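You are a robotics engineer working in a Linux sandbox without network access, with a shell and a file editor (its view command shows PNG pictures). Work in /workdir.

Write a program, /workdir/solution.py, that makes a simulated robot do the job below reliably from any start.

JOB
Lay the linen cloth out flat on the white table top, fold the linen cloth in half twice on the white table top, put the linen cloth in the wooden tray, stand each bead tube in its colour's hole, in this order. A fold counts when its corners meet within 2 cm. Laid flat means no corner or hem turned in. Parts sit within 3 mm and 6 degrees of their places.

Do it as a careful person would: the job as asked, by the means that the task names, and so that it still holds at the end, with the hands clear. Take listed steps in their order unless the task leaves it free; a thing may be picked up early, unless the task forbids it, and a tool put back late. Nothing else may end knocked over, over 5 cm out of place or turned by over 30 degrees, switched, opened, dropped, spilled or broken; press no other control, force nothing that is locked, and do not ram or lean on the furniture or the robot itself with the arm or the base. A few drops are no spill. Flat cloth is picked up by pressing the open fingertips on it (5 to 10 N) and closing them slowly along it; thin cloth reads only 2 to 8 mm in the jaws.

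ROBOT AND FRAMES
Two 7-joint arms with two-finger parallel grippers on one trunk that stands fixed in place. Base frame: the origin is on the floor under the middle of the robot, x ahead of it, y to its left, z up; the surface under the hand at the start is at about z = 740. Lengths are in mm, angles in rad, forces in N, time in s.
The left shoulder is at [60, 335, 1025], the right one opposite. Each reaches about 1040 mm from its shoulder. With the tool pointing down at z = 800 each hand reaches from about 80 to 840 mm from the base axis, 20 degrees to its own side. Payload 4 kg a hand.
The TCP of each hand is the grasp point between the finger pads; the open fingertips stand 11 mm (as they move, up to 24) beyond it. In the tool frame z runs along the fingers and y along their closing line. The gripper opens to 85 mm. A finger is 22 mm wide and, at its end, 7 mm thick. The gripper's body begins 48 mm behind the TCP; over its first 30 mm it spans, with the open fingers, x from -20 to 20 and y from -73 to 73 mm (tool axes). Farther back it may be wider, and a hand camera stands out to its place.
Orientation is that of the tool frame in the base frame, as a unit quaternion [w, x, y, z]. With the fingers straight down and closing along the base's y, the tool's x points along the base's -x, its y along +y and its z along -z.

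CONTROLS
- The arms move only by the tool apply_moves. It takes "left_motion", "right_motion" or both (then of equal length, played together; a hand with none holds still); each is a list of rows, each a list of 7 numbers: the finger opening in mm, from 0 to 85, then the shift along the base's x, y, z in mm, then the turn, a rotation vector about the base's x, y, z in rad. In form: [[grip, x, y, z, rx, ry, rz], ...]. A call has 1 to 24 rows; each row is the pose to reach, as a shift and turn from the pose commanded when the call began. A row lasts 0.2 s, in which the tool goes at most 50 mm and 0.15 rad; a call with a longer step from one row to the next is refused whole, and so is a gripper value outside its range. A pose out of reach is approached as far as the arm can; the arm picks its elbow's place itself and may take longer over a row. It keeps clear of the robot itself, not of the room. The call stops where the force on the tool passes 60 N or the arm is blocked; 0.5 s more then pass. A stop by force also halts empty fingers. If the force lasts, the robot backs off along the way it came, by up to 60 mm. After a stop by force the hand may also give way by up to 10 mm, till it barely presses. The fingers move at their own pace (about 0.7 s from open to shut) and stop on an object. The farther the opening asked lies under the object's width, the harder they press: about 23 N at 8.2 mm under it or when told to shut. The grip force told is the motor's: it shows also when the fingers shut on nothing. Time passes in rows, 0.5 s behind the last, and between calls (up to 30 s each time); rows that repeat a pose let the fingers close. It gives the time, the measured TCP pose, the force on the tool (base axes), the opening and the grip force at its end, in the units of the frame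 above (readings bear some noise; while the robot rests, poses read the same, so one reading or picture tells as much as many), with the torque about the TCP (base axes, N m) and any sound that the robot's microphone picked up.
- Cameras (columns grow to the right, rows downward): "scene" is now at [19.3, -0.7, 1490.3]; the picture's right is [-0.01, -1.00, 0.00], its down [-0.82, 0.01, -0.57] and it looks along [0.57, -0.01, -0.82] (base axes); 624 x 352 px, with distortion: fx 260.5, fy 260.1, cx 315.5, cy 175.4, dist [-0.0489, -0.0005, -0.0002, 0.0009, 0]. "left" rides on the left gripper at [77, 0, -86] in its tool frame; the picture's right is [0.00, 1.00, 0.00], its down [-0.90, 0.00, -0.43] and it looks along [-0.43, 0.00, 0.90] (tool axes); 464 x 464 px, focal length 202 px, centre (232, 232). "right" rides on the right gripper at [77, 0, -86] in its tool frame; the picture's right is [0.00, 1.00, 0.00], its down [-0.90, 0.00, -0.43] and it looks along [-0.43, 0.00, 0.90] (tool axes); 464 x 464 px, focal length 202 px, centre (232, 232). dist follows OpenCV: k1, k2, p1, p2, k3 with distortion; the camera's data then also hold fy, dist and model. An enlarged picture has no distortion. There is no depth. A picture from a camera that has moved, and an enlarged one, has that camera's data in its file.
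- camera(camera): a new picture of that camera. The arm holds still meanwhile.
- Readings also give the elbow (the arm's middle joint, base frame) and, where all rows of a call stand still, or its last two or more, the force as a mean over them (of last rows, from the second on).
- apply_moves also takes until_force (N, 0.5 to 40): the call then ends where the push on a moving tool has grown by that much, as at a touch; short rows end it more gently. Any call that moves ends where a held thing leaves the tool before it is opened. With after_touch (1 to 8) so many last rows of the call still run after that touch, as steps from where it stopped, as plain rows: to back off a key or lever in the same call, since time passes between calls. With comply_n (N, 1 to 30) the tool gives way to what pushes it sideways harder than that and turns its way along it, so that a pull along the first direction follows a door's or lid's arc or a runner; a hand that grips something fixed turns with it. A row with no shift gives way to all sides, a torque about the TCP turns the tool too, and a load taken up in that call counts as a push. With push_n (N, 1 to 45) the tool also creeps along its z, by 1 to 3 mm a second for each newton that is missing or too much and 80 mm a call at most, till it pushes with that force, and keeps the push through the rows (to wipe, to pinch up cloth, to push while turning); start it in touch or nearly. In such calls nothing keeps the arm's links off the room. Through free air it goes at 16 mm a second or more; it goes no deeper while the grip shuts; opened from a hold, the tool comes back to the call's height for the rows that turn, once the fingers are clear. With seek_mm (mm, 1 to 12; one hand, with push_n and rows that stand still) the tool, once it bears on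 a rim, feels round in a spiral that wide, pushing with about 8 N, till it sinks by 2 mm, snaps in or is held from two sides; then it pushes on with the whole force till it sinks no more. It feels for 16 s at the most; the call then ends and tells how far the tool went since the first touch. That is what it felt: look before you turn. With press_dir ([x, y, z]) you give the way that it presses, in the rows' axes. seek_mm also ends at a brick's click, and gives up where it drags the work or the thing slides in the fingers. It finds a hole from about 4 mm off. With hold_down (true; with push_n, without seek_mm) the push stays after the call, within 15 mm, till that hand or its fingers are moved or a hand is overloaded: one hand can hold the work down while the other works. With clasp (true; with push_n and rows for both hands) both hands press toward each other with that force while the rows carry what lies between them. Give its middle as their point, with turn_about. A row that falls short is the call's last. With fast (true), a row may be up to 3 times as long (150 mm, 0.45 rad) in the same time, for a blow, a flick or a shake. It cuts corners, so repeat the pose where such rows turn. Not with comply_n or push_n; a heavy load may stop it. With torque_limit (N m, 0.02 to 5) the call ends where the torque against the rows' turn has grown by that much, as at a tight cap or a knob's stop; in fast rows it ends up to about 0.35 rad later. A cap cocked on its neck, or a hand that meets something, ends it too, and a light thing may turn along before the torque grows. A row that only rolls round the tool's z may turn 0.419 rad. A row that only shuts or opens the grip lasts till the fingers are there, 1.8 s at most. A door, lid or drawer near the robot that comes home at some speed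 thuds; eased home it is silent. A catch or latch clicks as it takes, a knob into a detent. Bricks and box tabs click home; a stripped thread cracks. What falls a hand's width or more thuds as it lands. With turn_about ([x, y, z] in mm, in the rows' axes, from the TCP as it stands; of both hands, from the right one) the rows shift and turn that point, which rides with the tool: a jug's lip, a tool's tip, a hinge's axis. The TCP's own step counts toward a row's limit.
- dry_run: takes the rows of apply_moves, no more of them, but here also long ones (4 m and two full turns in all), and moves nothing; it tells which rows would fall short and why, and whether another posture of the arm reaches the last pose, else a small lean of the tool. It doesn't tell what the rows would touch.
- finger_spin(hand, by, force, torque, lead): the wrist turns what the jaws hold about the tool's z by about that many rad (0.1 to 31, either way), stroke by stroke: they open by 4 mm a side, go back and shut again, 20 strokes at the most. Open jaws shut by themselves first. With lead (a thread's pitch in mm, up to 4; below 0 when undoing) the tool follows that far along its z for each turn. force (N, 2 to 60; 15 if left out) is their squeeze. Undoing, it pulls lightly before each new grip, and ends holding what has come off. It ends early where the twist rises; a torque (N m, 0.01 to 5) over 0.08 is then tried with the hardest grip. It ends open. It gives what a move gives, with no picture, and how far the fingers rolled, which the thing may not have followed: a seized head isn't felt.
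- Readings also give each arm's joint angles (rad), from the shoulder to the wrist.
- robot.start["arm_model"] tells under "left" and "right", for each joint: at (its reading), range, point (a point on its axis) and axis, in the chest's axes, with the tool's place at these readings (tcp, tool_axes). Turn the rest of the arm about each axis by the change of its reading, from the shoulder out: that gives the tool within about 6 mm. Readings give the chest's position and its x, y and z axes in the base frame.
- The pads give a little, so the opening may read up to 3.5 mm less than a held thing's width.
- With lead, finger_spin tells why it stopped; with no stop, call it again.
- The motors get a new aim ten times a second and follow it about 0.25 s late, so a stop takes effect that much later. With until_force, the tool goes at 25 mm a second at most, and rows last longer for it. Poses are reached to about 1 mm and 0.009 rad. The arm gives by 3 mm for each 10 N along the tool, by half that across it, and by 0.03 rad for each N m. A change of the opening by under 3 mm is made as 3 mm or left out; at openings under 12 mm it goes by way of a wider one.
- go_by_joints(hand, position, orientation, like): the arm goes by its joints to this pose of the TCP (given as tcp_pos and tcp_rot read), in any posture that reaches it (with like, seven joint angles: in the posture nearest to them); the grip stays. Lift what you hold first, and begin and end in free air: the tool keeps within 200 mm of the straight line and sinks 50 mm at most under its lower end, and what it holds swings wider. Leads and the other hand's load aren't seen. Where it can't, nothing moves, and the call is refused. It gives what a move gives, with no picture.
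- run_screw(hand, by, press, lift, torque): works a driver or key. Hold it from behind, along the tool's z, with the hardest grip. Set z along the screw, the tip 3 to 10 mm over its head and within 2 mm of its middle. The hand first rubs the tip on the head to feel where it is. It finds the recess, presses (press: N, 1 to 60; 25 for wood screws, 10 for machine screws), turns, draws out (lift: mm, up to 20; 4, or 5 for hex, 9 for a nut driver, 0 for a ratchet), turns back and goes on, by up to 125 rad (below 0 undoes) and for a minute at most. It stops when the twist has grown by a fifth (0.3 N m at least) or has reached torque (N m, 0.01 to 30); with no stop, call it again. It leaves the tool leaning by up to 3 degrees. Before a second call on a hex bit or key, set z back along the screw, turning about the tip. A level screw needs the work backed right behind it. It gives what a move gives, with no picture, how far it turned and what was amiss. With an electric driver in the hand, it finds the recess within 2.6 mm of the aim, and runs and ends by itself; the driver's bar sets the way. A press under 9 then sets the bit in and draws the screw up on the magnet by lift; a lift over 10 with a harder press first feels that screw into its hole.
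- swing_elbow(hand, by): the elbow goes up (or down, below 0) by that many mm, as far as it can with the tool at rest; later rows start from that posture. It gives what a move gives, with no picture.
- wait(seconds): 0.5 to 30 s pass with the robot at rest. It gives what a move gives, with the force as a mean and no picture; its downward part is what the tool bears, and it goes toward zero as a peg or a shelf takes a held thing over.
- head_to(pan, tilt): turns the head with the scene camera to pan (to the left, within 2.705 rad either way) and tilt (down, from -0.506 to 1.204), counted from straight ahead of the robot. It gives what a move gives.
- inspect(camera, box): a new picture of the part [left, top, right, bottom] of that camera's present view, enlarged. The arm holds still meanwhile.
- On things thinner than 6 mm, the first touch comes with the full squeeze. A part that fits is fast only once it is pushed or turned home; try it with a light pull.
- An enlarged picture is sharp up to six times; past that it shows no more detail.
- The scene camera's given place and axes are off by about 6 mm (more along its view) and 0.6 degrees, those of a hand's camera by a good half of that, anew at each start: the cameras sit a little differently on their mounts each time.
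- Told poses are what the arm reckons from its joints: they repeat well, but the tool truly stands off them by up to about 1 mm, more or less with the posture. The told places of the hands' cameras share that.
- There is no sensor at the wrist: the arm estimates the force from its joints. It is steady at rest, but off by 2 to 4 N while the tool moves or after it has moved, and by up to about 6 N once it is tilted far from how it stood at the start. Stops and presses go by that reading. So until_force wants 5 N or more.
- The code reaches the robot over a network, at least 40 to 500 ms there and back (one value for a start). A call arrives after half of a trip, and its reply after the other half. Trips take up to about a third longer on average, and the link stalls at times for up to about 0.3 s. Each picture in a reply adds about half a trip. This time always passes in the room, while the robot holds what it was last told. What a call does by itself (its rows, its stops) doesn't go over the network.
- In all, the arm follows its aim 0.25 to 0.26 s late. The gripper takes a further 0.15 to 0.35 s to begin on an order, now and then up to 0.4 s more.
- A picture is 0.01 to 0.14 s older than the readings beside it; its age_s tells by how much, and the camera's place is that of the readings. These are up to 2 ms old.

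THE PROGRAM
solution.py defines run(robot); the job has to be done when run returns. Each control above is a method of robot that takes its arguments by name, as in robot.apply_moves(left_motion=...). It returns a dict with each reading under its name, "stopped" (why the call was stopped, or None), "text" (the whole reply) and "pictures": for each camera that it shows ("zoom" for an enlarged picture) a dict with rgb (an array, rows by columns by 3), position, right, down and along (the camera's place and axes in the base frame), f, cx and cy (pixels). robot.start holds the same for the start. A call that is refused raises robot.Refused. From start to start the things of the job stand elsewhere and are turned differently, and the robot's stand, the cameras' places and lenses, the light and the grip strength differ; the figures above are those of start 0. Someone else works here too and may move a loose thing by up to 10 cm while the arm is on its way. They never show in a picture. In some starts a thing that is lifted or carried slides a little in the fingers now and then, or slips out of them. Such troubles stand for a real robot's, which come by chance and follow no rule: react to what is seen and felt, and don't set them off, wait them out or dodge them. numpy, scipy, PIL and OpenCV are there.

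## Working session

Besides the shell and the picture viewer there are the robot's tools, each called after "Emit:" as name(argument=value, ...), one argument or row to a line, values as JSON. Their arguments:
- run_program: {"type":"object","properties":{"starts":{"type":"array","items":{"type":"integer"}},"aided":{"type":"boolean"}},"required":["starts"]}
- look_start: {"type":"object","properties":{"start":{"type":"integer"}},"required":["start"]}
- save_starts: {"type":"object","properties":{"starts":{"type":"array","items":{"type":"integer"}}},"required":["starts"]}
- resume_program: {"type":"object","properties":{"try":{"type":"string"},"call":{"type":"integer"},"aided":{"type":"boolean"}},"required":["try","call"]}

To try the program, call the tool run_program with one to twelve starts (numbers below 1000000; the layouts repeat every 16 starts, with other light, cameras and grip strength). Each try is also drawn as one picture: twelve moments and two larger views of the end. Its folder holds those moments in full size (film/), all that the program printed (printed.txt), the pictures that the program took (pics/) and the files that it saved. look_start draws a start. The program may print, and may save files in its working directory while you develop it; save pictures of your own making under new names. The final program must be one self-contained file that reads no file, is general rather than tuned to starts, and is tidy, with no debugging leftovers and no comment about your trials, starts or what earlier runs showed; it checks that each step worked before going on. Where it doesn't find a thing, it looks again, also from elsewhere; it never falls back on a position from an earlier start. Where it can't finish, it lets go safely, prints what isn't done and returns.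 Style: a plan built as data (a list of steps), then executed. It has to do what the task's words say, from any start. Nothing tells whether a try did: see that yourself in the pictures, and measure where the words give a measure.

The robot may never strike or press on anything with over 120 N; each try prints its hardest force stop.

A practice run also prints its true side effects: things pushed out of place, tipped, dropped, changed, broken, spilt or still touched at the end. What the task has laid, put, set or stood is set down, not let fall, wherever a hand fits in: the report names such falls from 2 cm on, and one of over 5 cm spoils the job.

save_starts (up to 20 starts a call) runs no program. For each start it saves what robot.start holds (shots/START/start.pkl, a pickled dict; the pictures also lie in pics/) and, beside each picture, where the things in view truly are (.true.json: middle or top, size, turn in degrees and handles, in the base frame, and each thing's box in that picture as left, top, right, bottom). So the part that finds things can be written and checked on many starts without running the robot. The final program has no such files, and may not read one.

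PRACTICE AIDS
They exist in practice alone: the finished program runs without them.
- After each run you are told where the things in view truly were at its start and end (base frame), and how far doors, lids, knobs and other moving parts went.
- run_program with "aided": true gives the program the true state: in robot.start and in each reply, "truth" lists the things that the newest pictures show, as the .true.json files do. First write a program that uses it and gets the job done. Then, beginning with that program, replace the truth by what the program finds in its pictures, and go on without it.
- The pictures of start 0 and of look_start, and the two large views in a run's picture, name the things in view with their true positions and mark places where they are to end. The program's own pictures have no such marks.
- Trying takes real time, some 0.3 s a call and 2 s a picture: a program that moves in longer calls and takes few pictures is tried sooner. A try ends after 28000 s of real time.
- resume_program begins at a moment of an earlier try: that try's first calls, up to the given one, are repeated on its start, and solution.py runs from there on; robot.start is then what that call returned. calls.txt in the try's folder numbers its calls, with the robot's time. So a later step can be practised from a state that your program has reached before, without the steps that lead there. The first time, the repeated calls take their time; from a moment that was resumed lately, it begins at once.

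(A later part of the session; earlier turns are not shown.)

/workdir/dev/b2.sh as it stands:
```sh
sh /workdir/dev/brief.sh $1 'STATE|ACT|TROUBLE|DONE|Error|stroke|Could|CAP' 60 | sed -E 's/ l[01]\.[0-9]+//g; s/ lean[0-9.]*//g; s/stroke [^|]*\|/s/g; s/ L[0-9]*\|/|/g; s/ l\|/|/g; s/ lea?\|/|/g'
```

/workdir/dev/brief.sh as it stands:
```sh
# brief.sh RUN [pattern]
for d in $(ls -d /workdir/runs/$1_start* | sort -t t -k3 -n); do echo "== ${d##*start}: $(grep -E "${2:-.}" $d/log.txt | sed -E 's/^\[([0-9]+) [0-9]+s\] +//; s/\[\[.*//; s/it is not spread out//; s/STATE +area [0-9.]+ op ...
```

Emit:
run_program(
  starts=[64,66,69,77,65,67,68,70,72,73,75,78],
  aided=true,
)

```text
start 64: the program ran to its end; ended at 1302 s after 477 calls; force stops 0; side effects: none; picture: runs/073_start64/film.png
truly, at the start (base frame, mm): linen cloth middle [776.0, 144.0, 757.0], its own corners [[784.0, 238.0, 745.0], [760.0, 166.0, 742.0], [674.0, 103.0, 766.0], [895.0, 91.0, 741.0]], 34% lying open; white table top top [704.0, -35.0, 740.0], turned -135.0 degrees; wooden tray top [579.0, -111.0, 745.0], turned 63.0 degrees; wooden tray middle [556.0, -100.0, 754.0], turned 63.0 degrees; bead tube middle [415.0, 43.0, 768.0], turned 97.0 degrees; bead tube middle [368.0, -21.0, 768.0], turned 110.0 degrees; bead tube middle [479.0, -244.0, 768.0], turned -166.0 degrees; bead tube middle [319.0, -70.0, 768.0], turned -160.0 degrees
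truly, at the end (base frame, mm): linen cloth middle [743.0, 185.0, 742.0], its own corners [[751.0, 6.0, 751.0], [926.0, 191.0, 758.0], [745.0, 375.0, 747.0], [552.0, 184.0, 741.0]], 94% lying open; white table top top [704.0, -35.0, 740.0], turned -135.0 degrees; wooden tray top [579.0, -111.0, 745.0], turned 63.0 degrees; wooden tray middle [556.0, -100.0, 754.0], turned 63.0 degrees; bead tube middle [415.0, 43.0, 768.0], turned 97.0 degrees; bead tube middle [368.0, -21.0, 768.0], turned 110.0 degrees; bead tube middle [479.0, -244.0, 768.0], turned -166.0 degrees; bead tube middle [319.0, -70.0, 768.0], turned -160.0 degrees

start 66: the program ran to its end; ended at 474 s after 177 calls; force stops 0; side effects: none; picture: runs/073_start66/film.png
truly, at the start (base frame, mm): linen cloth middle [778.0, 224.0, 760.0], its own corners [[786.0, 315.0, 766.0], [762.0, 252.0, 742.0], [696.0, 223.0, 741.0], [881.0, 178.0, 741.0]], 27% lying open; white table top top [704.0, 36.0, 740.0], turned -135.0 degrees; wooden tray top [524.0, 110.0, 745.0], turned -128.0 degrees; wooden tray middle [544.0, 94.0, 754.0], turned -128.0 degrees; bead tube middle [562.0, -163.0, 768.0], turned 13.0 degrees; bead tube middle [432.0, -120.0, 768.0], turned -120.0 degrees; bead tube middle [692.0, -201.0, 768.0], turned -168.0 degrees; bead tube middle [744.0, -130.0, 768.0], turned 69.0 degrees
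truly, at the end (base frame, mm): linen cloth middle [684.0, 311.0, 740.0], its own corners [[735.0, 168.0, 742.0], [555.0, 357.0, 716.0], [548.0, 356.0, 721.0], [731.0, 166.0, 746.0]], 49% lying open; white table top top [704.0, 36.0, 740.0], turned -135.0 degrees; wooden tray top [525.0, 107.0, 745.0], turned -129.0 degrees; wooden tray middle [544.0, 91.0, 754.0], turned -129.0 degrees; bead tube middle [562.0, -163.0, 768.0], turned 13.0 degrees; bead tube middle [432.0, -120.0, 768.0], turned -120.0 degrees; bead tube middle [692.0, -201.0, 768.0], turned -168.0 degrees; bead tube middle [744.0, -130.0, 768.0], turned 69.0 degrees; door middle [298.0, -864.0, 999.0], turned to 0.0 degrees (shut 0.0, open 100.0)
truly, parts that move: door turns from 0 (shut) to 100 (open) degrees: 0 at the start, 0 to 0 on the way, 0 at the end

start 69: the program ran to its end; ended at 1302 s after 514 calls; force stops 0; side effects: kit cloth is still touched; picture: runs/073_start69/film.png
truly, at the start (base frame, mm): linen cloth middle [796.0, 151.0, 758.0], its own corners [[816.0, 271.0, 760.0], [774.0, 167.0, 742.0], [711.0, 125.0, 741.0], [886.0, 130.0, 741.0]], 26% lying open; white table top top [704.0, -35.0, 740.0], turned -135.0 degrees; wooden tray top [706.0, -141.0, 745.0], turned 50.0 degrees; wooden tray middle [687.0, -125.0, 754.0], turned 50.0 degrees; bead tube middle [440.0, 8.0, 768.0], turned 75.0 degrees; bead tube middle [355.0, -72.0, 768.0], turned 60.0 degrees; bead tube middle [391.0, 32.0, 768.0], turned 27.0 degrees; bead tube middle [482.0, -46.0, 768.0], turned -118.0 degrees
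truly, at the end (base frame, mm): linen cloth middle [686.0, 205.0, 755.0], its own corners [[650.0, 41.0, 741.0], [829.0, 200.0, 741.0], [694.0, 388.0, 779.0], [552.0, 220.0, 765.0]], 70% lying open; white table top top [704.0, -35.0, 740.0], turned -135.0 degrees; wooden tray middle [679.0, -145.0, 754.0], turned 51.0 degrees; bead tube middle [440.0, 8.0, 768.0], turned 75.0 degrees; bead tube middle [355.0, -72.0, 768.0], turned 60.0 degrees; bead tube middle [391.0, 32.0, 768.0], turned 27.0 degrees; bead tube middle [482.0, -46.0, 768.0], turned -118.0 degrees; cone holder middle [906.0, 392.0, 774.0], turned -135.0 degrees; tension disc middle [961.0, 450.0, 762.0], turned -135.0 degrees; spooler parts board middle [999.0, 355.0, 757.0], turned -135.0 degrees; violet cord cone middle [1033.0, 265.0, 813.0], turned -135.0 degrees; guide mast middle [1091.0, 320.0, 835.0], turned -135.0 degrees

start 77: the program ran to its end; ended at 504 s after 194 calls; force stops 0; side effects: none; picture: runs/073_start77/film.png
truly, at the start (base frame, mm): linen cloth middle [705.0, 270.0, 759.0], its own corners [[651.0, 339.0, 750.0], [668.0, 269.0, 743.0], [636.0, 232.0, 741.0], [800.0, 291.0, 741.0]], 24% lying open; white table top top [704.0, 36.0, 740.0], turned -135.0 degrees; wooden tray top [435.0, 55.0, 745.0], turned -52.0 degrees; wooden tray middle [455.0, 70.0, 754.0], turned -52.0 degrees; bead tube middle [355.0, -55.0, 768.0], turned 62.0 degrees; bead tube middle [680.0, 91.0, 768.0], turned 96.0 degrees; bead tube middle [544.0, -165.0, 768.0], turned -112.0 degrees; bead tube middle [597.0, -134.0, 768.0], turned -138.0 degrees
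truly, at the end (base frame, mm): linen cloth middle [679.0, 312.0, 740.0], its own corners [[539.0, 354.0, 717.0], [726.0, 170.0, 748.0], [735.0, 174.0, 746.0], [549.0, 348.0, 713.0]], 49% lying open; white table top top [704.0, 36.0, 740.0], turned -135.0 degrees; wooden tray top [435.0, 55.0, 745.0], turned -52.0 degrees; wooden tray middle [455.0, 70.0, 754.0], turned -52.0 degrees; bead tube middle [355.0, -55.0, 768.0], turned 62.0 degrees; bead tube middle [665.0, -20.0, 768.0], turned 90.0 degrees; bead tube middle [544.0, -165.0, 768.0], turned -112.0 degrees; bead tube middle [597.0, -134.0, 768.0], turned -138.0 degrees; door middle [298.0, -864.0, 999.0], turned to 0.0 degrees (shut 0.0, open 100.0)
truly, parts that move: door turns from 0 (shut) to 100 (open) degrees: 0 at the start, 0 to 0 on the way, 0 at the end

start 65: the program ran to its end; ended at 520 s after 214 calls; force stops 0; side effects: none; picture: runs/073_start65/film.png
truly, at the start (base frame, mm): linen cloth middle [546.0, 195.0, 757.0], its own corners [[469.0, 286.0, 776.0], [521.0, 196.0, 741.0], [511.0, 145.0, 741.0], [631.0, 279.0, 741.0]], 31% lying open; white table top top [672.0, 23.0, 740.0], turned -90.0 degrees; wooden tray top [472.0, -67.0, 745.0], turned -164.0 degrees; wooden tray middle [479.0, -91.0, 754.0], turned -164.0 degrees; bead tube middle [706.0, -60.0, 768.0], turned 85.0 degrees; bead tube middle [492.0, -275.0, 768.0], turned 18.0 degrees; bead tube middle [686.0, -180.0, 768.0], turned 179.0 degrees; bead tube middle [652.0, 47.0, 768.0], turned -178.0 degrees; cone holder middle [513.0, 468.0, 774.0], turned -90.0 degrees; tension disc middle [577.0, 468.0, 762.0], turned -90.0 degrees; violet cord cone middle [693.0, 468.0, 813.0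], turned -90.0 degrees; tension weight middle [629.0, 468.0, 759.0], turned -90.0 degrees
truly, at the end (base frame, mm): linen cloth middle [462.0, -65.0, 754.0], its own corners [[433.0, -150.0, 752.0], [437.0, -146.0, 751.0], [443.0, -143.0, 749.0], [429.0, -134.0, 750.0]], 24% lying open; white table top top [672.0, 23.0, 740.0], turned -90.0 degrees; wooden tray top [472.0, -67.0, 745.0], turned -164.0 degrees; wooden tray middle [479.0, -91.0, 754.0], turned -164.0 degrees; bead tube middle [570.0, -161.0, 774.0], turned 82.0 degrees; bead tube middle [526.0, -173.0, 774.0], turned 30.0 degrees; bead tube middle [482.0, -186.0, 774.0], turned -172.0 degrees; bead tube middle [438.0, -199.0, 774.0], turned 169.0 degrees; cone holder middle [513.0, 468.0, 774.0], turned -90.0 degrees; tension disc middle [511.0, 548.0, 762.0], turned -90.0 degrees; tension disc middle [577.0, 468.0, 762.0], turned -90.0 degrees; guide arm middle [604.0, 548.0, 765.0], turned -90.0 degrees; guide mast middle [695.0, 548.0, 835.0], turned -90.0 degrees; violet cord cone middle [693.0, 468.0, 813.0], turned -90.0 degrees; tension weight middle [629.0, 468.0, 759.0], turned -90.0 degrees; spooler parts board middle [605.0, 508.0, 757.0], turned -90.0 degrees

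start 67: the program ran to its end; ended at 1300 s after 551 calls; force stops 0; side effects: none; picture: runs/073_start67/film.png
truly, at the start (base frame, mm): linen cloth middle [661.0, 131.0, 759.0], its own corners [[594.0, 188.0, 759.0], [635.0, 125.0, 741.0], [608.0, 78.0, 741.0], [745.0, 173.0, 741.0]], 23% lying open; white table top top [723.0, -27.0, 740.0], turned -90.0 degrees; wooden tray top [730.0, -102.0, 745.0], turned 121.0 degrees; wooden tray middle [708.0, -115.0, 754.0], turned 121.0 degrees; bead tube middle [702.0, -290.0, 768.0], turned 14.0 degrees; bead tube middle [521.0, -319.0, 768.0], turned 145.0 degrees; bead tube middle [752.0, -297.0, 768.0], turned 27.0 degrees; bead tube middle [510.0, -212.0, 768.0], turned 26.0 degrees; cone holder middle [563.0, 418.0, 774.0], turned -90.0 degrees
truly, at the end (base frame, mm): linen cloth middle [620.0, 155.0, 745.0], its own corners [[726.0, 307.0, 741.0], [463.0, 245.0, 746.0], [523.0, 37.0, 741.0], [696.0, 48.0, 741.0]], 77% lying open; white table top top [723.0, -27.0, 740.0], turned -90.0 degrees; wooden tray middle [708.0, -115.0, 754.0], turned 121.0 degrees; bead tube middle [510.0, -212.0, 768.0], turned 26.0 degrees; tension weight middle [679.0, 418.0, 759.0], turned -90.0 degrees; violet cord cone middle [743.0, 418.0, 813.0], turned -90.0 degrees; tension disc middle [627.0, 418.0, 762.0], turned -90.0 degrees; spooler parts board middle [655.0, 458.0, 757.0], turned -90.0 degrees; cone holder middle [563.0, 418.0, 774.0], turned -90.0 degrees; guide arm middle [654.0, 498.0, 765.0], turned -90.0 degrees; guide mast middle [745.0, 498.0, 835.0], turned -90.0 degrees; tension disc middle [561.0, 498.0, 762.0], turned -90.0 degrees; spooler bed middle [620.0, 713.0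, 780.0], turned -90.0 degrees

start 68: the program ran to its end; ended at 1302 s after 541 calls; force stops 0; side effects: none; picture: runs/073_start68/film.png
truly, at the start (base frame, mm): linen cloth middle [567.0, 162.0, 760.0], its own corners [[488.0, 202.0, 762.0], [552.0, 154.0, 741.0], [514.0, 107.0, 741.0], [656.0, 209.0, 741.0]], 23% lying open; white table top top [672.0, 23.0, 740.0], turned -90.0 degrees; wooden tray top [670.0, -54.0, 745.0], turned 165.0 degrees; wooden tray middle [663.0, -79.0, 754.0], turned 165.0 degrees; bead tube middle [460.0, -34.0, 768.0], turned -60.0 degrees; bead tube middle [493.0, -203.0, 768.0], turned -27.0 degrees; bead tube middle [737.0, -282.0, 768.0], turned -27.0 degrees; bead tube middle [562.0, -262.0, 768.0], turned 70.0 degrees; cone holder middle [513.0, 468.0, 774.0], turned -90.0 degrees
truly, at the end (base frame, mm): linen cloth middle [667.0, -41.0, 755.0], its own corners [[595.0, -99.0, 765.0], [599.0, -71.0, 771.0], [607.0, -102.0, 746.0], [603.0, -86.0, 764.0]], 24% lying open; white table top top [672.0, 23.0, 740.0], turned -90.0 degrees; wooden tray top [670.0, -54.0, 745.0], turned 165.0 degrees; wooden tray middle [663.0, -79.0, 754.0], turned 165.0 degrees; bead tube middle [460.0, -34.0, 768.0], turned -60.0 degrees; bead tube middle [493.0, -203.0, 768.0], turned -27.0 degrees; bead tube middle [737.0, -282.0, 768.0], turned -27.0 degrees; bead tube middle [562.0, -262.0, 768.0], turned 70.0 degrees; cone holder middle [513.0, 468.0, 774.0], turned -90.0 degrees; tension disc middle [511.0, 548.0, 762.0], turned -90.0 degrees; tension disc middle [577.0, 468.0, 762.0], turned -90.0 degrees; guide arm middle [604.0, 548.0, 765.0], turned -90.0 degrees; guide mast middle [695.0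, 548.0, 835.0], turned -90.0 degrees; violet cord cone middle [693.0, 468.0, 813.0], turned -90.0 degrees; tension weight middle [629.0, 468.0, 759.0], turned -90.0 degrees; spooler parts board middle [605.0, 508.0, 757.0], turned -90.0 degrees

start 70: the program ran to its end; ended at 514 s after 215 calls; force stops 0; side effects: none; picture: runs/073_start70/film.png
truly, at the start (base frame, mm): linen cloth middle [598.0, 176.0, 760.0], its own corners [[524.0, 236.0, 767.0], [574.0, 170.0, 743.0], [555.0, 97.0, 741.0], [676.0, 229.0, 741.0]], 23% lying open; white table top top [722.0, 23.0, 740.0], turned -90.0 degrees; wooden tray top [685.0, -103.0, 745.0], turned -87.0 degrees; wooden tray middle [710.0, -102.0, 754.0], turned -87.0 degrees; bead tube middle [778.0, -258.0, 768.0], turned -147.0 degrees; bead tube middle [500.0, -199.0, 768.0], turned 26.0 degrees; bead tube middle [712.0, -270.0, 768.0], turned -119.0 degrees; bead tube middle [520.0, -245.0, 768.0], turned 97.0 degrees; cone holder middle [563.0, 468.0, 774.0], turned -90.0 degrees; tension disc middle [627.0, 468.0, 762.0], turned -90.0 degrees; tension weight middle [679.0, 468.0, 759.0], turned -90.0 degrees; violet cord cone middle [743.0, 468.0, 813.0], turned -90.0 degrees; tension disc middle [561.0, 548.0, 762.0], turned -90.0 degrees; spooler parts board middle [655.0, 508.0, 757.0], turned -90.0 degrees
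truly, at the end (base frame, mm): linen cloth middle [676.0, -90.0, 752.0], its own corners [[613.0, -158.0, 746.0], [615.0, -147.0, 746.0], [609.0, -152.0, 752.0], [612.0, -156.0, 750.0]], 25% lying open; white table top top [722.0, 23.0, 740.0], turned -90.0 degrees; wooden tray top [685.0, -93.0, 745.0], turned -88.0 degrees; wooden tray middle [710.0, -92.0, 754.0], turned -88.0 degrees; bead tube middle [800.0, -19.0, 774.0], turned -132.0 degrees; bead tube middle [802.0, -65.0, 774.0], turned 28.0 degrees; bead tube middle [712.0, -270.0, 768.0], turned -119.0 degrees; bead tube middle [520.0, -245.0, 768.0], turned 97.0 degrees; cone holder middle [563.0, 468.0, 774.0], turned -90.0 degrees; tension disc middle [561.0, 548.0, 762.0], turned -90.0 degrees; tension disc middle [627.0, 468.0, 762.0], turned -90.0 degrees; guide arm middle [654.0, 548.0, 765.0], turned -90.0 degrees; spooler parts board middle [655.0, 508.0, 757.0], turned -90.0 degrees; tension weight middle [679.0, 468.0, 759.0], turned -90.0 degrees; guide mast middle [745.0, 548.0, 835.0], turned -90.0 degrees; violet cord cone middle [743.0, 468.0, 813.0], turned -90.0 degrees

start 72: the program ran to its end; ended at 629 s after 271 calls; force stops 0; side effects: none; picture: runs/073_start72/film.png
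truly, at the start (base frame, mm): linen cloth middle [585.0, 263.0, 759.0], its own corners [[524.0, 332.0, 750.0], [550.0, 265.0, 742.0], [529.0, 218.0, 743.0], [678.0, 304.0, 741.0]], 27% lying open; white table top top [723.0, 73.0, 740.0], turned -90.0 degrees; wooden tray top [590.0, -43.0, 745.0], turned -23.0 degrees; wooden tray middle [600.0, -20.0, 754.0], turned -23.0 degrees; bead tube middle [571.0, -241.0, 768.0], turned 160.0 degrees; bead tube middle [497.0, -204.0, 768.0], turned -141.0 degrees; bead tube middle [716.0, -208.0, 768.0], turned -159.0 degrees; bead tube middle [428.0, -192.0, 768.0], turned 74.0 degrees; cone holder middle [563.0, 518.0, 774.0], turned -90.0 degrees; tension disc middle [627.0, 518.0, 762.0], turned -90.0 degrees; tension weight middle [679.0, 518.0, 759.0], turned -90.0 degrees; violet cord cone middle [743.0, 518.0, 813.0], turned -90.0 degrees
truly, at the end (base frame, mm): linen cloth middle [577.0, -40.0, 755.0], its own corners [[515.0, -95.0, 746.0], [521.0, -93.0, 747.0], [513.0, -96.0, 764.0], [516.0, -99.0, 748.0]], 23% lying open; white table top top [723.0, 73.0, 740.0], turned -90.0 degrees; wooden tray top [590.0, -45.0, 745.0], turned -23.0 degrees; wooden tray middle [600.0, -22.0, 754.0], turned -23.0 degrees; bead tube middle [574.0, 90.0, 774.0], turned -171.0 degrees; bead tube middle [616.0, 72.0, 774.0], turned -121.0 degrees; bead tube middle [658.0, 53.0, 774.0], turned -137.0 degrees; bead tube middle [700.0, 35.0, 774.0], turned 83.0 degrees; cone holder middle [563.0, 518.0, 774.0], turned -90.0 degrees; tension disc middle [561.0, 598.0, 762.0], turned -90.0 degrees; tension disc middle [627.0, 518.0, 762.0], turned -90.0 degrees; tension weight middle [679.0, 518.0, 759.0], turned -90.0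 degrees; guide arm middle [654.0, 598.0, 765.0], turned -90.0 degrees; spooler parts board middle [655.0, 558.0, 757.0], turned -90.0 degrees; violet cord cone middle [743.0, 518.0, 813.0], turned -90.0 degrees; guide mast middle [745.0, 598.0, 835.0], turned -90.0 degrees

start 73: the program ran to its end; ended at 899 s after 351 calls; force stops 0; side effects: none; picture: runs/073_start73/film.png
truly, at the start (base frame, mm): linen cloth middle [646.0, 210.0, 759.0], its own corners [[570.0, 267.0, 770.0], [619.0, 205.0, 743.0], [597.0, 145.0, 741.0], [725.0, 242.0, 741.0]], 24% lying open; white table top top [772.0, 23.0, 740.0], turned -90.0 degrees; wooden tray top [619.0, -59.0, 745.0], turned -88.0 degrees; wooden tray middle [644.0, -59.0, 754.0], turned -88.0 degrees; bead tube middle [613.0, -240.0, 768.0], turned -176.0 degrees; bead tube middle [538.0, -281.0, 768.0], turned 158.0 degrees; bead tube middle [722.0, -238.0, 768.0], turned 44.0 degrees; bead tube middle [526.0, -231.0, 768.0], turned -52.0 degrees; cone holder middle [613.0, 468.0, 774.0], turned -90.0 degrees; tension disc middle [677.0, 468.0, 762.0], turned -90.0 degrees; tension weight middle [729.0, 468.0, 759.0], turned -90.0 degrees
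truly, at the end (base frame, mm): linen cloth middle [605.0, -57.0, 751.0], its own corners [[558.0, -125.0, 746.0], [560.0, -138.0, 754.0], [563.0, -144.0, 749.0], [552.0, -124.0, 747.0]], 26% lying open; wooden tray top [617.0, -58.0, 745.0], turned -89.0 degrees; wooden tray middle [642.0, -58.0, 754.0], turned -89.0 degrees; bead tube middle [733.0, 14.0, 774.0], turned -158.0 degrees; bead tube middle [733.0, -32.0, 774.0], turned 176.0 degrees; bead tube middle [734.0, -78.0, 774.0], turned 56.0 degrees; bead tube middle [735.0, -124.0, 774.0], turned -46.0 degrees; cone holder middle [613.0, 468.0, 774.0], turned -90.0 degrees; tension disc middle [611.0, 548.0, 762.0], turned -90.0 degrees; tension disc middle [677.0, 468.0, 762.0], turned -90.0 degrees; guide arm middle [704.0, 548.0, 765.0], turned -90.0 degrees; spooler parts board middle [705.0, 508.0, 757.0], turned -90.0 degrees; tension weight middle [729.0, 468.0, 759.0], turned -90.0 degrees; guide mast middle [795.0, 548.0, 835.0], turned -90.0 degrees; violet cord cone middle [793.0, 468.0, 813.0], turned -90.0 degrees; spooler bed middle [670.0, 763.0, 780.0], turned -90.0 degrees

start 75: the program ran to its end; ended at 1302 s after 480 calls; force stops 1, the hardest at 60 N; side effects: none; picture: runs/073_start75/film.png
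truly, at the start (base frame, mm): linen cloth middle [579.0, 160.0, 759.0], its own corners [[495.0, 197.0, 754.0], [546.0, 131.0, 740.0], [539.0, 94.0, 741.0], [649.0, 191.0, 742.0]], 24% lying open; white table top top [673.0, -27.0, 740.0], turned -90.0 degrees; wooden tray top [741.0, -134.0, 745.0], turned 104.0 degrees; wooden tray middle [716.0, -140.0, 754.0], turned 104.0 degrees; bead tube middle [426.0, -204.0, 768.0], turned 117.0 degrees; bead tube middle [444.0, -262.0, 768.0], turned -89.0 degrees; bead tube middle [662.0, -316.0, 768.0], turned 34.0 degrees; bead tube middle [529.0, -280.0, 768.0], turned 64.0 degrees; cone holder middle [513.0, 418.0, 774.0], turned -90.0 degrees; tension disc middle [577.0, 418.0, 762.0], turned -90.0 degrees; violet cord cone middle [693.0, 418.0, 813.0], turned -90.0 degrees; tension weight middle [629.0, 418.0, 759.0], turned -90.0 degrees; spooler parts board middle [605.0, 458.0, 757.0], turned -90.0 degrees; tension disc middle [511.0, 498.0, 762.0], turned -90.0 degrees; guide mast middle [695.0, 498.0, 835.0], turned -90.0 degrees; guide arm middle [604.0, 498.0, 765.0], turned -90.0 degrees
truly, at the end (base frame, mm): linen cloth middle [590.0, 137.0, 747.0], its own corners [[674.0, 60.0, 742.0], [680.0, 24.0, 755.0], [674.0, 281.0, 741.0], [458.0, 171.0, 750.0]], 54% lying open; white table top top [673.0, -27.0, 740.0], turned -90.0 degrees; wooden tray middle [716.0, -140.0, 754.0], turned 104.0 degrees; bead tube middle [426.0, -204.0, 768.0], turned 117.0 degrees; bead tube middle [444.0, -262.0, 768.0], turned -89.0 degrees; bead tube middle [662.0, -316.0, 768.0], turned 34.0 degrees; bead tube middle [529.0, -280.0, 768.0], turned 64.0 degrees; violet cord cone middle [693.0, 418.0, 813.0],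 turned -90.0 degrees; tension weight middle [629.0, 418.0, 759.0], turned -90.0 degrees; tension disc middle [577.0, 418.0, 762.0], turned -90.0 degrees; cone holder middle [513.0, 418.0, 774.0], turned -90.0 degrees; spooler parts board middle [605.0, 458.0, 757.0], turned -90.0 degrees; guide mast middle [695.0, 498.0, 835.0], turned -90.0 degrees; guide arm middle [604.0, 498.0, 765.0], turned -90.0 degrees; tension disc middle [511.0, 498.0, 762.0], turned -90.0 degrees

start 78: the program ran to its end; ended at 1302 s after 523 calls; force stops 3, the hardest at 79 N; side effects: kit cloth is still touched; picture: runs/073_start78/film.png
truly, at the start (base frame, mm): linen cloth middle [570.0, 117.0, 758.0], its own corners [[493.0, 165.0, 757.0], [534.0, 122.0, 741.0], [550.0, 56.0, 754.0], [650.0, 192.0, 741.0]], 24% lying open; white table top top [673.0, -77.0, 740.0], turned -90.0 degrees; wooden tray top [655.0, -142.0, 745.0], turned -175.0 degrees; wooden tray middle [657.0, -166.0, 754.0], turned -175.0 degrees; bead tube middle [440.0, -317.0, 768.0], turned 3.0 degrees; bead tube middle [694.0, -344.0, 768.0], turned -85.0 degrees; bead tube middle [525.0, -322.0, 768.0], turned 91.0 degrees; bead tube middle [586.0, -379.0, 768.0], turned -142.0 degrees; cone holder middle [513.0, 368.0, 774.0], turned -90.0 degrees; tension disc middle [577.0, 368.0, 762.0], turned -90.0 degrees; tension weight middle [629.0, 368.0, 759.0], turned -90.0 degrees; violet cord cone middle [693.0, 368.0, 813.0], turned -90.0 degrees
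truly, at the end (base frame, mm): linen cloth middle [536.0, 117.0, 746.0], its own corners [[428.0, 255.0, 741.0], [645.0, 214.0, 759.0], [640.0, -6.0, 748.0], [423.0, 76.0, 741.0]], 64% lying open; white table top top [673.0, -77.0, 740.0], turned -90.0 degrees; wooden tray top [655.0, -142.0, 745.0], turned -175.0 degrees; wooden tray middle [657.0, -166.0, 754.0], turned -175.0 degrees; bead tube middle [440.0, -317.0, 768.0], turned 3.0 degrees; bead tube middle [694.0, -344.0, 768.0], turned -85.0 degrees; bead tube middle [525.0, -322.0, 768.0], turned 91.0 degrees; tension weight middle [629.0, 368.0, 759.0], turned -90.0 degrees; tension disc middle [577.0, 368.0, 762.0], turned -90.0 degrees; violet cord cone middle [693.0, 368.0, 813.0], turned -90.0 degrees; cone holder middle [513.0, 368.0, 774.0], turned -90.0 degrees; spooler parts board middle [605.0, 408.0, 757.0], turned -90.0 degrees; guide arm middle [604.0, 448.0, 765.0], turned -90.0 degrees; guide mast middle [695.0, 448.0, 835.0], turned -90.0 degrees; tension disc middle [511.0, 448.0, 762.0], turned -90.0 degrees
```

```bash
cd /workdir; sh dev/b2.sh 073 | cut -c1-2600
```

```text
== 64: -> 0.34  |away l c0@38 a75 r c3@1 a89|-> 0.8  |away l c3@23 a93 r c2@3 a87|-> 0.92  |away l c2@1 a83 r c1@1 a92|TROUBLE a move was stopped: stopped in row 3 (left hand): th|-> 0.92  |away l c3@7 a90 r c2@1 a83|-> 0.87  |away l c2@1 a80 r c1@2 a91|TROUBLE a move was stopped: stopped in row 2 (left hand): th|-> 0.87  |ss-> 0.94  |ss-> 0.92  |away l c2@0 a82 r c1@3 a85|TROUBLE a move was stopped: stopped in row 2 (left hand): th|-> 0.92  |ssCould not lay the cloth flat: a move was stopped: stopped in|-> 0.93  |ss-> 0.95  |ss-> 0.96 a corner is turned in |away l c2@1 a81 r c1@2 a88|-> 0.87  |ss-> 0.8  |away l c2@0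 a82 r c1@0 a79|-> 0.83  |ssCould not lay the cloth flat: the left hand fell short of it|-> 0.8  |ss-> 0.82  |ss-> 0.85  |away l c2@1 a86 r c1@1 a77|-> 0.86  |ss-> 0.84  |away l c2@1 a82 r c1@2 a75|-> 0.87  |sss-> 0.82  |away l c2@0 a82 r c1@2 a70|-> 0.88  |ss-> 0.85  |away l c1@2 a74 r c0@0 a87|TROUBLE a move was stopped: stopped in row 3 (left hand): th|-> 0.85  |ss-> 0.9  |ss-> 0.85  |away l c2@0 a84 r c1@0 a76|-> 0.88  |ss-> 0.88  |away l c2@0 a82 r c1@2 a76|-> 0.88  |sss-> 0.87  |away l c1@3 a75 r c0@1 a86|CAP|
== 65: -> 0.31  |-> 0.31  |away l c0@3 a59 r c3@1 a92|-> 0.63  |away l c3@1 a75 r c2@2 a87|-> 0.93  |ss-> 0.95 FLAT |-> 0.51  |-> 0.49  |-> 0.26  |-> 0.26  |-> 0.24  |
== 66: -> 0.27  |away l c3@3 a96 r c2@25 a122|-> 0.69  |away l c2@2 a77 r c1@0 a91|-> 0.8  |away l c1@1 a79 r c0@1 a88|-> 0.91  |ss-> 0.97 FLAT |-> 0.52  |-> 0.49  |Could not fold the cloth in half again: the left hand fell s|-> 0.49  |Could not fold the cloth in half again: the left hand fell s|-> 0.49  |Could not fold the cloth in half again: the left hand fell s|-> 0.49  |Could not fold the cloth in half again: the left hand fell s|-> 0.49  |Could not fold the cloth in half again: the left hand fell s|-> 0.49  |Could not fold the cloth in half again: the left hand fell s|-> 0.49  |Could not fold the cloth in half again: the left hand fell s|-> 0.49  |Could not fold the cloth in half again: the left hand fell s|
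== 67: -> 0.23  |away l c0@12 a45 r c3@84 a142|-> 0.24  |toward l c0@35 a72 r c2@3 a170|TROUBLE the corner is not where it was|-> 0.24  |toward l c1@2 a82 r c2@84 a93|-> 0.5  |away l c0@3 a75 r c3@22 a87|-> 0.93  |ss-> 0.95 a hem is turned in |away l c1@1 a81 r c0@0 a90|-> 0.84  |ss-> 0.78  |away l c1@3 a70 r c0@2 a74|-> 0.78  |ss-> 0.82  |ss-> 0.9  |ssCould not lay the cloth flat: a move was stopped: stopped in|-> 0.83  |away l c1@3 a76 r c0@2 a89|-> 0.87  |ss-> 0.9  |ss-> 0.86  |away l c0@1 a81 r c3@24 a83|-> 0.87  |ss-> 0.91  |ss-> 0.87  |away l c0@2 a87 r c3@27 a95|-> 0.9  |ss-> 0.92  |ss-> 0.93  |away l c1@1 a80 r c0@1 a87|-> 0.87  |ss-> 0.87  |away l c0@2 a84 r c3@24 a80|-> 0.85  |ss-> 0.9  |away l c1@1 a80 r c0@2 a96|-> 0.82  |ss-> 0.85  |ss-> 0.91  |ss-> 0.86  |away l c0@1 a88 r c3@23 a90|-> 0.84  |ss-> 0.87  |ss-> 0.89  |away l c1@2 a84 r c0@1 a92|-> 0.87  |ss-> 0.87  |away l c0@2 a90 r c3@23 a82|-> 0.82  |kite l c2@3 a93|-> 0.44  |away l c0@1 a92 r c3@34 a85|-> 0.77  |away l c1@1 a92 r c0@1 a94|CAP|
== 68: -> 0.23  |kite l c2@3 a83|-> 0.23  |away l c2@3 a66 r c0@36 a130|-> 0.24  |away l c2@0 a92 r c3@5 a94|-> 0.32  |toward l c1@3 a107 r c3@47 a88|-> 0.33  |away l c2@42 a91 r c3@0 a91|-> 0.41  |away l c1@2 a88 r c3@27 a87|-> 0.39  |toward l c2@2 a90 r c3@0 a89|-> 0.46  |away l c1@7 a62 r c3@25 a99|-> 0.45  |kite l c2@2 a88|-> 0.27  |away l c2@3 a66 r c1@5 a73|-> 0.34  |toward l c2@2 a76 r c0@2 a78|-> 0.31  |away l c2@0 a33 r c3@25 a103|-> 0.7  |toward l c2@3 a50 r c3@2 a103|-> 0.89  |away l c1@6 a87 r c0@2 a88|-> 0.89  |away l c0@2 a78 r c3@4 a71|-> 0.87  |ss-> 0.84  |away l c3@6 a68 r c2@3 a88|-> 0.91  |ss-> 0.92  |ss-> 0.93 a corner is turned in |ss-> 0.96 a corner is turned in |ss-> 0.96 a corner is turned in |away l c2@1 a81 r c1@6 a63|-> 0.81  |away l c3@13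 a89 r c2@0 a91|-> 0.88  |away l c2@2 a81 r c1@16 a98|-> 0.79  |away l c2@2 a78 r c1@11 a71|-> 0.77  |away l c3@2 a95 r c2@1 a85|-> 0.87  |ss-> 0.89  |ss-> 0.94  |-> 0.49  |-> 0.49  |-> 0.25  |-> 0.26  |CAP|
== 69: -> 0.26  |toward l c0@2 a63 r c2@1 a89|-> 0.38  |away l c0@3 a72 r c3@1 a93|-> 0.72  |away l c3@4 a84 r c2@66 a102|TROUBLE a move was stopped: stopped in row 3 (left hand): th|-> 0.72  |toward l c0@7 a114 r c1@8 a110|-> 0.81  |away l c3@0 a86 r c2@1 a90|-> 0.93  |ss-> 0.97 FLAT |Could not fold the cloth in half: the ridge did not run alon|-> 0.75  |away l c3@1 a88 r c2@1 a80|-> 0.9  |ss-> 0.96 a corner is turned in |ss-> 0.96 a corner is turned in |away l c3@1 a86 r c2@2 a83|-> 0.93  |away l c3@4 a129 r c2@3 a88|-> 0.8  |away l c3@12 a107 r c2@0 a72|-> 0.75  |toward l c0@38 a98 r c1@10 a117|-> 0.69  |away l c0@29 a116 r c3@2 a84|-> 0.87  |away l c0@11 a105 r c3@0 a99|-> 0.89  |ss-> 0.82  |away l c3@0 a76 r c2@0 a90|TROUBLE a move was stopped: stopped in row 2 (left hand): th|-> 0.82  |away l c0@1 a87 r c3@1 a76|-> 0.85  |away l c3@4 a76 r c2@0 a91|TROUBLE a move was stopped: stopped in row 3 (left hand): th|-> 0.85  |kite l c1@36 a100|-> 0.38  |away l c1@40 a61 r c3@1 a80|-> 0.42  |toward l c2@2 a86 r c3@0 a81|-> 0.8  |away l c1@7 a147 r c0@38 a102|-> 0.85  |toward l c2@1 a93 r c3@1 a78|-> 0.87  |away l c1@36 a129 r c0@8 a100|-> 0.79  |away l c0@8 a108 r c3@1 a86|TROUBLE a move was stopped: stopped in row 3 (left hand): th|-> 0.79  |toward l c2@26 a102 r c3@1 a86|-> 0.61  |toward l c3@3 a95 r c0@1 a81|-> 0.91  |toward l c2@5 a83 r c3@1 a86|CAP|
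== 70: -> 0.23  |toward l c3@35 a88 r c0@43 a137|-> 0.4  |away l c2@3 a89 r c0@7 a1|-> 0.5  |toward l c3@1 a94 r c0@3 a75|-> 0.91  |ss-> 0.96 FLAT |-> 0.5  |-> 0.49  |-> 0.26  |-> 0.25  |-> 0.24  |Could not stand the green tube in its hole: the green tube d|Could not stand the green tube in its hole: the green tube d|Could not stand the green tube in its hole: the green tube d|Could not stand the green tube in its hole: the green tube d|Could not stand the green tube in its hole: the green tube d|
== 72: -> 0.27  |away l c3@65 a98 r c2@2 a87|-> 0.38  |toward l c0@4 a116 r c2@1 a91|-> 0.37  |away l c0@2 a71 r c3@77 a124|-> 0.44  |away l c3@7 a95 r c2@2 a62|-> 0.49  |away l c2@11 a26 r c1@2 a92|-> 0.91  |ss-> 0.95  |ss-> 0.98 FLAT |-> 0.49  |-> 0.48  |-> 0.25  |-> 0.25  |-> 0.23  |
== 73: -> 0.24  |away l c3@30 a67 r c2@1 a80|-> 0.43  |away l c0@2 a90 r c3@46 a87|-> 0.73  |away l c1@1 a91 r c0@2 a89|-> 0.79  |away l c1@3 a94 r c0@3 a85|-> 0.94  |ss-> 0.96 FLAT |-> 0.5  |-> 0.51  |-> 0.26  |-> 0.27  |-> 0.3  |Could not put the cloth in the tray: the cloth does not lie |-> 0.3  |kite l c0@114 a83|-> 0.35  |away l c1@1 a88 r c0@1 a97|-> 0.91  |ss-> 0.98 FLAT |-> 0.51  |-> 0.51  |-> 0.26  |-> 0.25  |-> 0.26  |
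== 75: -> 0.24  |kite l c2@1 a83|-> 0.33  |away l c1@37 a89 r c2@2 a96|-> 0.8  |away l c2@5 a75 r c3@1 a89|-> 0.96  |ss-> 0.99 FLAT |-> 0.52  |-> 0.5  |-> 0.27  |-> 0.26  |Could not put the cloth in the tray: the fold is not trim.|-> 0.26  |kite l c2@6 a90|-> 0.39  |away l c2@4 a50 r c3@25 a94|-> 0.34  |away l c3@12 a70 r c0@1 a88|-> 0.69  |away l c0@2 a69 r c1@2 a88|-> 0.91  |ss-> 0.92  |ss-> 0.95  |ss-> 0.94  |away l c0@1 a83 r c1@2 a89|-> 0.91  |ss-> 0.94  |ss-> 0.93  |away l c1@3 a94 r c2@0 a86|-> 0.94  |ss-> 0.95 FLAT |-> 0.5  |-> 0.48  |-> 0.24  |-> 0.24  |Could not put the cloth in the tray: a move was stopped: sto|-> 0.45  |Could not put the cloth in the tray: the fold is not trim.|-> 0.45  |away l c2@1 a41 r c1@1 a89|-> 0.43  |toward l c3@72 a94 r c1@112 a93|-> 0.5  |away l c2@1 a74 r c1@2 a95|-> 0.56  |away l c2@2 a91 r c1@3 a65|-> 0.56  |away l c2@3 a96 r c1@0 a75|-> 0.54  |away l c2@3 a88 r c1@4 a51|CAP|
== 77: -> 0.24  |-> 0.24  |away l c3@26 a65 r c2@2 a85|-> 0.63  |away l c3@1 a88 r c2@46 a103|-> 0.89  |ss-> 0.92  |ss-> 0.97 FLAT |-> 0.52  |-> 0.51  |Could not fold the cloth in half again: the left hand fell s|-> 0.51  |-> 0.49  |Could not fold the cloth in half again: the left hand fell s|-> 0.49  |Could not fold the cloth in half again: the left hand fell s|-> 0.49  |Could not fold the cloth in half again: the left hand fell s|-> 0.49  |Could not fold the cloth in half again: the left hand fell s|-> 0.49  |Could not fold the cloth in half again: the left hand fell s|-> 0.49  |Could not fold the cloth in half again: the left hand fell s|-> 0.49  |Could not fold the cloth in half again: the left hand fell s|
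== 78: -> 0.24  |kite l c3@2 a89|-> 0.33  |away l c0@1 a157 r c3@3 a77|-> 0.33  |away l c0@8 a109 r c3@3 a124|-> 0.68  |away l c3@2 a93 r c2@1 a83|-> 0.84  |away l c2@1 a96 r c1@6 a101|-> 0.92  |ss-> 0.97 FLAT |-> 0.52  |-> 0.51  |Could not fold the cloth in half again: a move was stopped: |-> 0.27  |Could not fold the cloth in half again: the fold is not trim|-> 0.27  |away l c1@45 a134 r c3@8 a108|-> 0.32  |away l c1@4 a85 r c3@2 a105|-> 0.41  |away l c1@2 a94 r c2@1 a132|-> 0.43  |away l c1@3 a89 r c2@2 a100|-> 0.49  |toward l c1@3 a97 r c0@1 a72|-> 0.89  |ss-> 0.95  |ss-> 0.97 FLAT |-> 0.52  |-> 0.5  |Could not fold the cloth in half again: a move was stopped: |-> 0.26  |Could not fold the cloth in half again: the fold is not trim|-> 0.26  |away l c3@2 a94 r c1@10 a86|-> 0.33  |away l c3@5 a103 r c1@2 a80|-> 0.46  |toward l c2@2 a84 r c1@3 a94|-> 0.94  |ss-> 0.95 FLAT |-> 0.49  |-> 0.5  |Could not fold the cloth in half again: a move was stopped: |-> 0.27  |Could not fold the cloth in half again: the fold is not trim|-> 0.27  |away l c0@2 a89 r c2@1 a85|-> 0.39  |away l c0@4 a97 r c2@2 a84|-> 0.48  |away l c1@95 a87 r c2@0 a55|-> 0.51  |away l c1@2 a98 r c2@2 a60|-> 0.77  |away l c2@2 a55 r c3@12 a133|-> 0.87  |away l c1@1 a87 r c2@1 a55|CAP|
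```

```bash
cd /workdir; for s in 64 66 69 77 67 75 78 70; do echo == $s; grep -E 'STOPPED|SHORT|Could|POSTURE|While' runs/073_start$s/log.txt | cut -c1-330 | head -7; done
```

```text
== 64
[62 160s] POSTURE left [-1.08, 0.782, -1.497, 1.491, 0.78, 1.569, -0.379]
[73 183s] STOPPED stopped in row 3 (left hand): the arm was blocked (arm near the other arm); the commanded pose is now the measured one
[74 184s] SHORT ['right hand out of reach, approached as far as the arm can: row 2 (row 2: the arm would meet the other arm; short by 8.0 mm and 0.0 rad)']
[76 193s] POSTURE left [-1.056, 0.941, -1.71, 1.487, 0.948, 1.733, -0.531]
[108 266s] STOPPED stopped in row 2 (left hand): the arm was blocked (arm near the other arm); the commanded pose is now the measured one
[108 266s] SHORT ['left hand out of reach, approached as far as the arm can: row 2 (row 2: the arm would meet the other arm; short by 20.0 mm and 0.0 rad)', 'right hand out of reach, approached as far as the arm can: row 2 (row 2: the arm would meet the other arm; short by 14.0 mm and 0.0 rad)']
[109 267s] SHORT ['right hand out of reach, approached as far as the arm can: row 3 (row 3: the arm would meet the other arm; short by 5.0 mm and 0.0 rad)']
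== 66
[42 103s] POSTURE left [-1.058, 0.707, -1.367, 1.482, 0.686, 1.508, -0.297]
[118 302s] SHORT ['left hand out of reach, approached as far as the arm can: row 3 (row 3: joint 6 at its end (1 is at the shoulder); short by 40.0 mm and 0.122 rad)']
[118 302s] Could not fold the cloth in half again: the left hand fell short of its aim.
[126 325s] SHORT ['left hand out of reach, approached as far as the arm can: row 3 (row 3: joint 6 at its end (1 is at the shoulder); short by 31.0 mm and 0.122 rad)']
[126 325s] Could not fold the cloth in half again: the left hand fell short of its aim.
[134 349s] SHORT ['left hand out of reach, approached as far as the arm can: row 3 (row 3: joint 6 at its end (1 is at the shoulder); short by 21.0 mm and 0.052 rad)']
[134 349s] Could not fold the cloth in half again: the left hand fell short of its aim.
== 69
[71 169s] STOPPED stopped in row 3 (left hand): the arm was blocked (arm near the other arm); the commanded pose is now the measured one
[72 175s] POSTURE left [-1.051, 0.948, -1.719, 1.471, 0.949, 1.745, -0.531]
[135 343s] Could not fold the cloth in half: the ridge did not run along the cloth's middle.
[304 774s] STOPPED stopped in row 2 (left hand): the arm was blocked (arm near the other arm); the commanded pose is now the measured one
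[304 774s] SHORT ['left hand out of reach, approached as far as the arm can: row 1 (row 1: the arm would meet the other arm; short by 10.0 mm and 0.0 rad)', 'right hand out of reach, approached as far as the arm can: row 1 (row 1: the arm would meet the other arm; short by 11.0 mm and 0.0 rad)']
[305 778s] POSTURE left [-1.072, 0.801, -1.52, 1.484, 0.801, 1.595, -0.4]
[333 848s] STOPPED stopped in row 3 (left hand): the arm was blocked (arm near the other arm); the commanded pose is now the measured one
== 77
[127 318s] SHORT ['left hand out of reach, approached as far as the arm can: row 2 (row 2: joint 6 at its end (1 is at the shoulder); short by 21.0 mm and 0.052 rad)']
[127 318s] Could not fold the cloth in half again: the left hand fell short of its aim.
[143 362s] SHORT ['left hand out of reach, approached as far as the arm can: row 2 (row 2: joint 6 at its end (1 is at the shoulder); short by 41.0 mm and 0.105 rad)']
[143 362s] Could not fold the cloth in half again: the left hand fell short of its aim.
[151 383s] SHORT ['left hand out of reach, approached as far as the arm can: row 2 (row 2: joint 6 at its end (1 is at the shoulder); short by 19.0 mm and 0.052 rad)']
[151 383s] Could not fold the cloth in half again: the left hand fell short of its aim.
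[159 405s] SHORT ['left hand out of reach, approached as far as the arm can: row 2 (row 2: joint 6 at its end (1 is at the shoulder); short by 21.0 mm and 0.052 rad)']
== 67
[179 427s] STOPPED stopped in row 17 (left hand): the arm was blocked (arm near the other arm); the commanded pose is now the measured one
[179 427s] Could not lay the cloth flat: a move was stopped: stopped in row 17 (left hand): the arm was blocked (arm near the other arm); the commanded pose is now the measured one.
[180 428s] SHORT ['right hand out of reach, approached as far as the arm can: row 1 (row 1: the arm would meet the other arm; short by 33.0 mm and 0.017 rad)']
[182 435s] POSTURE left [-1.052, 0.962, -1.735, 1.484, 0.965, 1.754, -0.541]
== 75
[139 384s] Could not put the cloth in the tray: the fold is not trim.
[190 524s] POSTURE left [-1.0, 0.574, -1.134, 1.489, 0.522, 1.405, -0.148]
[210 579s] POSTURE left [-0.997, 0.579, -1.136, 1.489, 0.531, 1.412, -0.164]
[363 967s] POSTURE left [-1.042, 0.997, -1.782, 1.485, -2.143, -1.792, 2.564]
[379 1028s] STOPPED stopped in row 11 (left hand): the force on the tool passed its limit at 60 N (the readings are from after the stop); the commanded pose is now the measured one
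[379 1028s] Could not put the cloth in the tray: a move was stopped: stopped in row 11 (left hand): the force on the tool passed its limit at 60 N (the readings are from after the stop); the commanded pose is now the measured one.
[389 1058s] Could not put the cloth in the tray: the fold is not trim.
== 78
[90 222s] POSTURE left [-1.005, 0.583, -1.154, 1.489, 0.536, 1.414, -0.169]
[152 376s] STOPPED stopped in row 12 (left hand): the force on the tool passed its limit at 60 N (the readings are from after the stop); the commanded pose is now the measured one
[152 376s] Could not fold the cloth in half again: a move was stopped: stopped in row 12 (left hand): the force on the tool passed its limit at 60 N (the readings are from after the stop); the commanded pose is now the measured one.
[163 411s] Could not fold the cloth in half again: the fold is not trim.
[305 759s] STOPPED stopped in row 9 (left hand): the force on the tool passed its limit at 60 N (the readings are from after the stop); the commanded pose is now the measured one
[305 759s] Could not fold the cloth in half again: a move was stopped: stopped in row 9 (left hand): the force on the tool passed its limit at 60 N (the readings are from after the stop); the commanded pose is now the measured one.
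[316 793s] Could not fold the cloth in half again: the fold is not trim.
== 70
[190 463s] Could not stand the green tube in its hole: the green tube does not sit in its hole.
[196 474s] Could not stand the green tube in its hole: the green tube does not stand where it was seen.
[202 486s] Could not stand the green tube in its hole: the green tube does not stand where it was seen.
[208 497s] Could not stand the green tube in its hole: the green tube does not stand where it was seen.
[214 509s] Could not stand the green tube in its hole: the green tube does not stand where it was seen.
```

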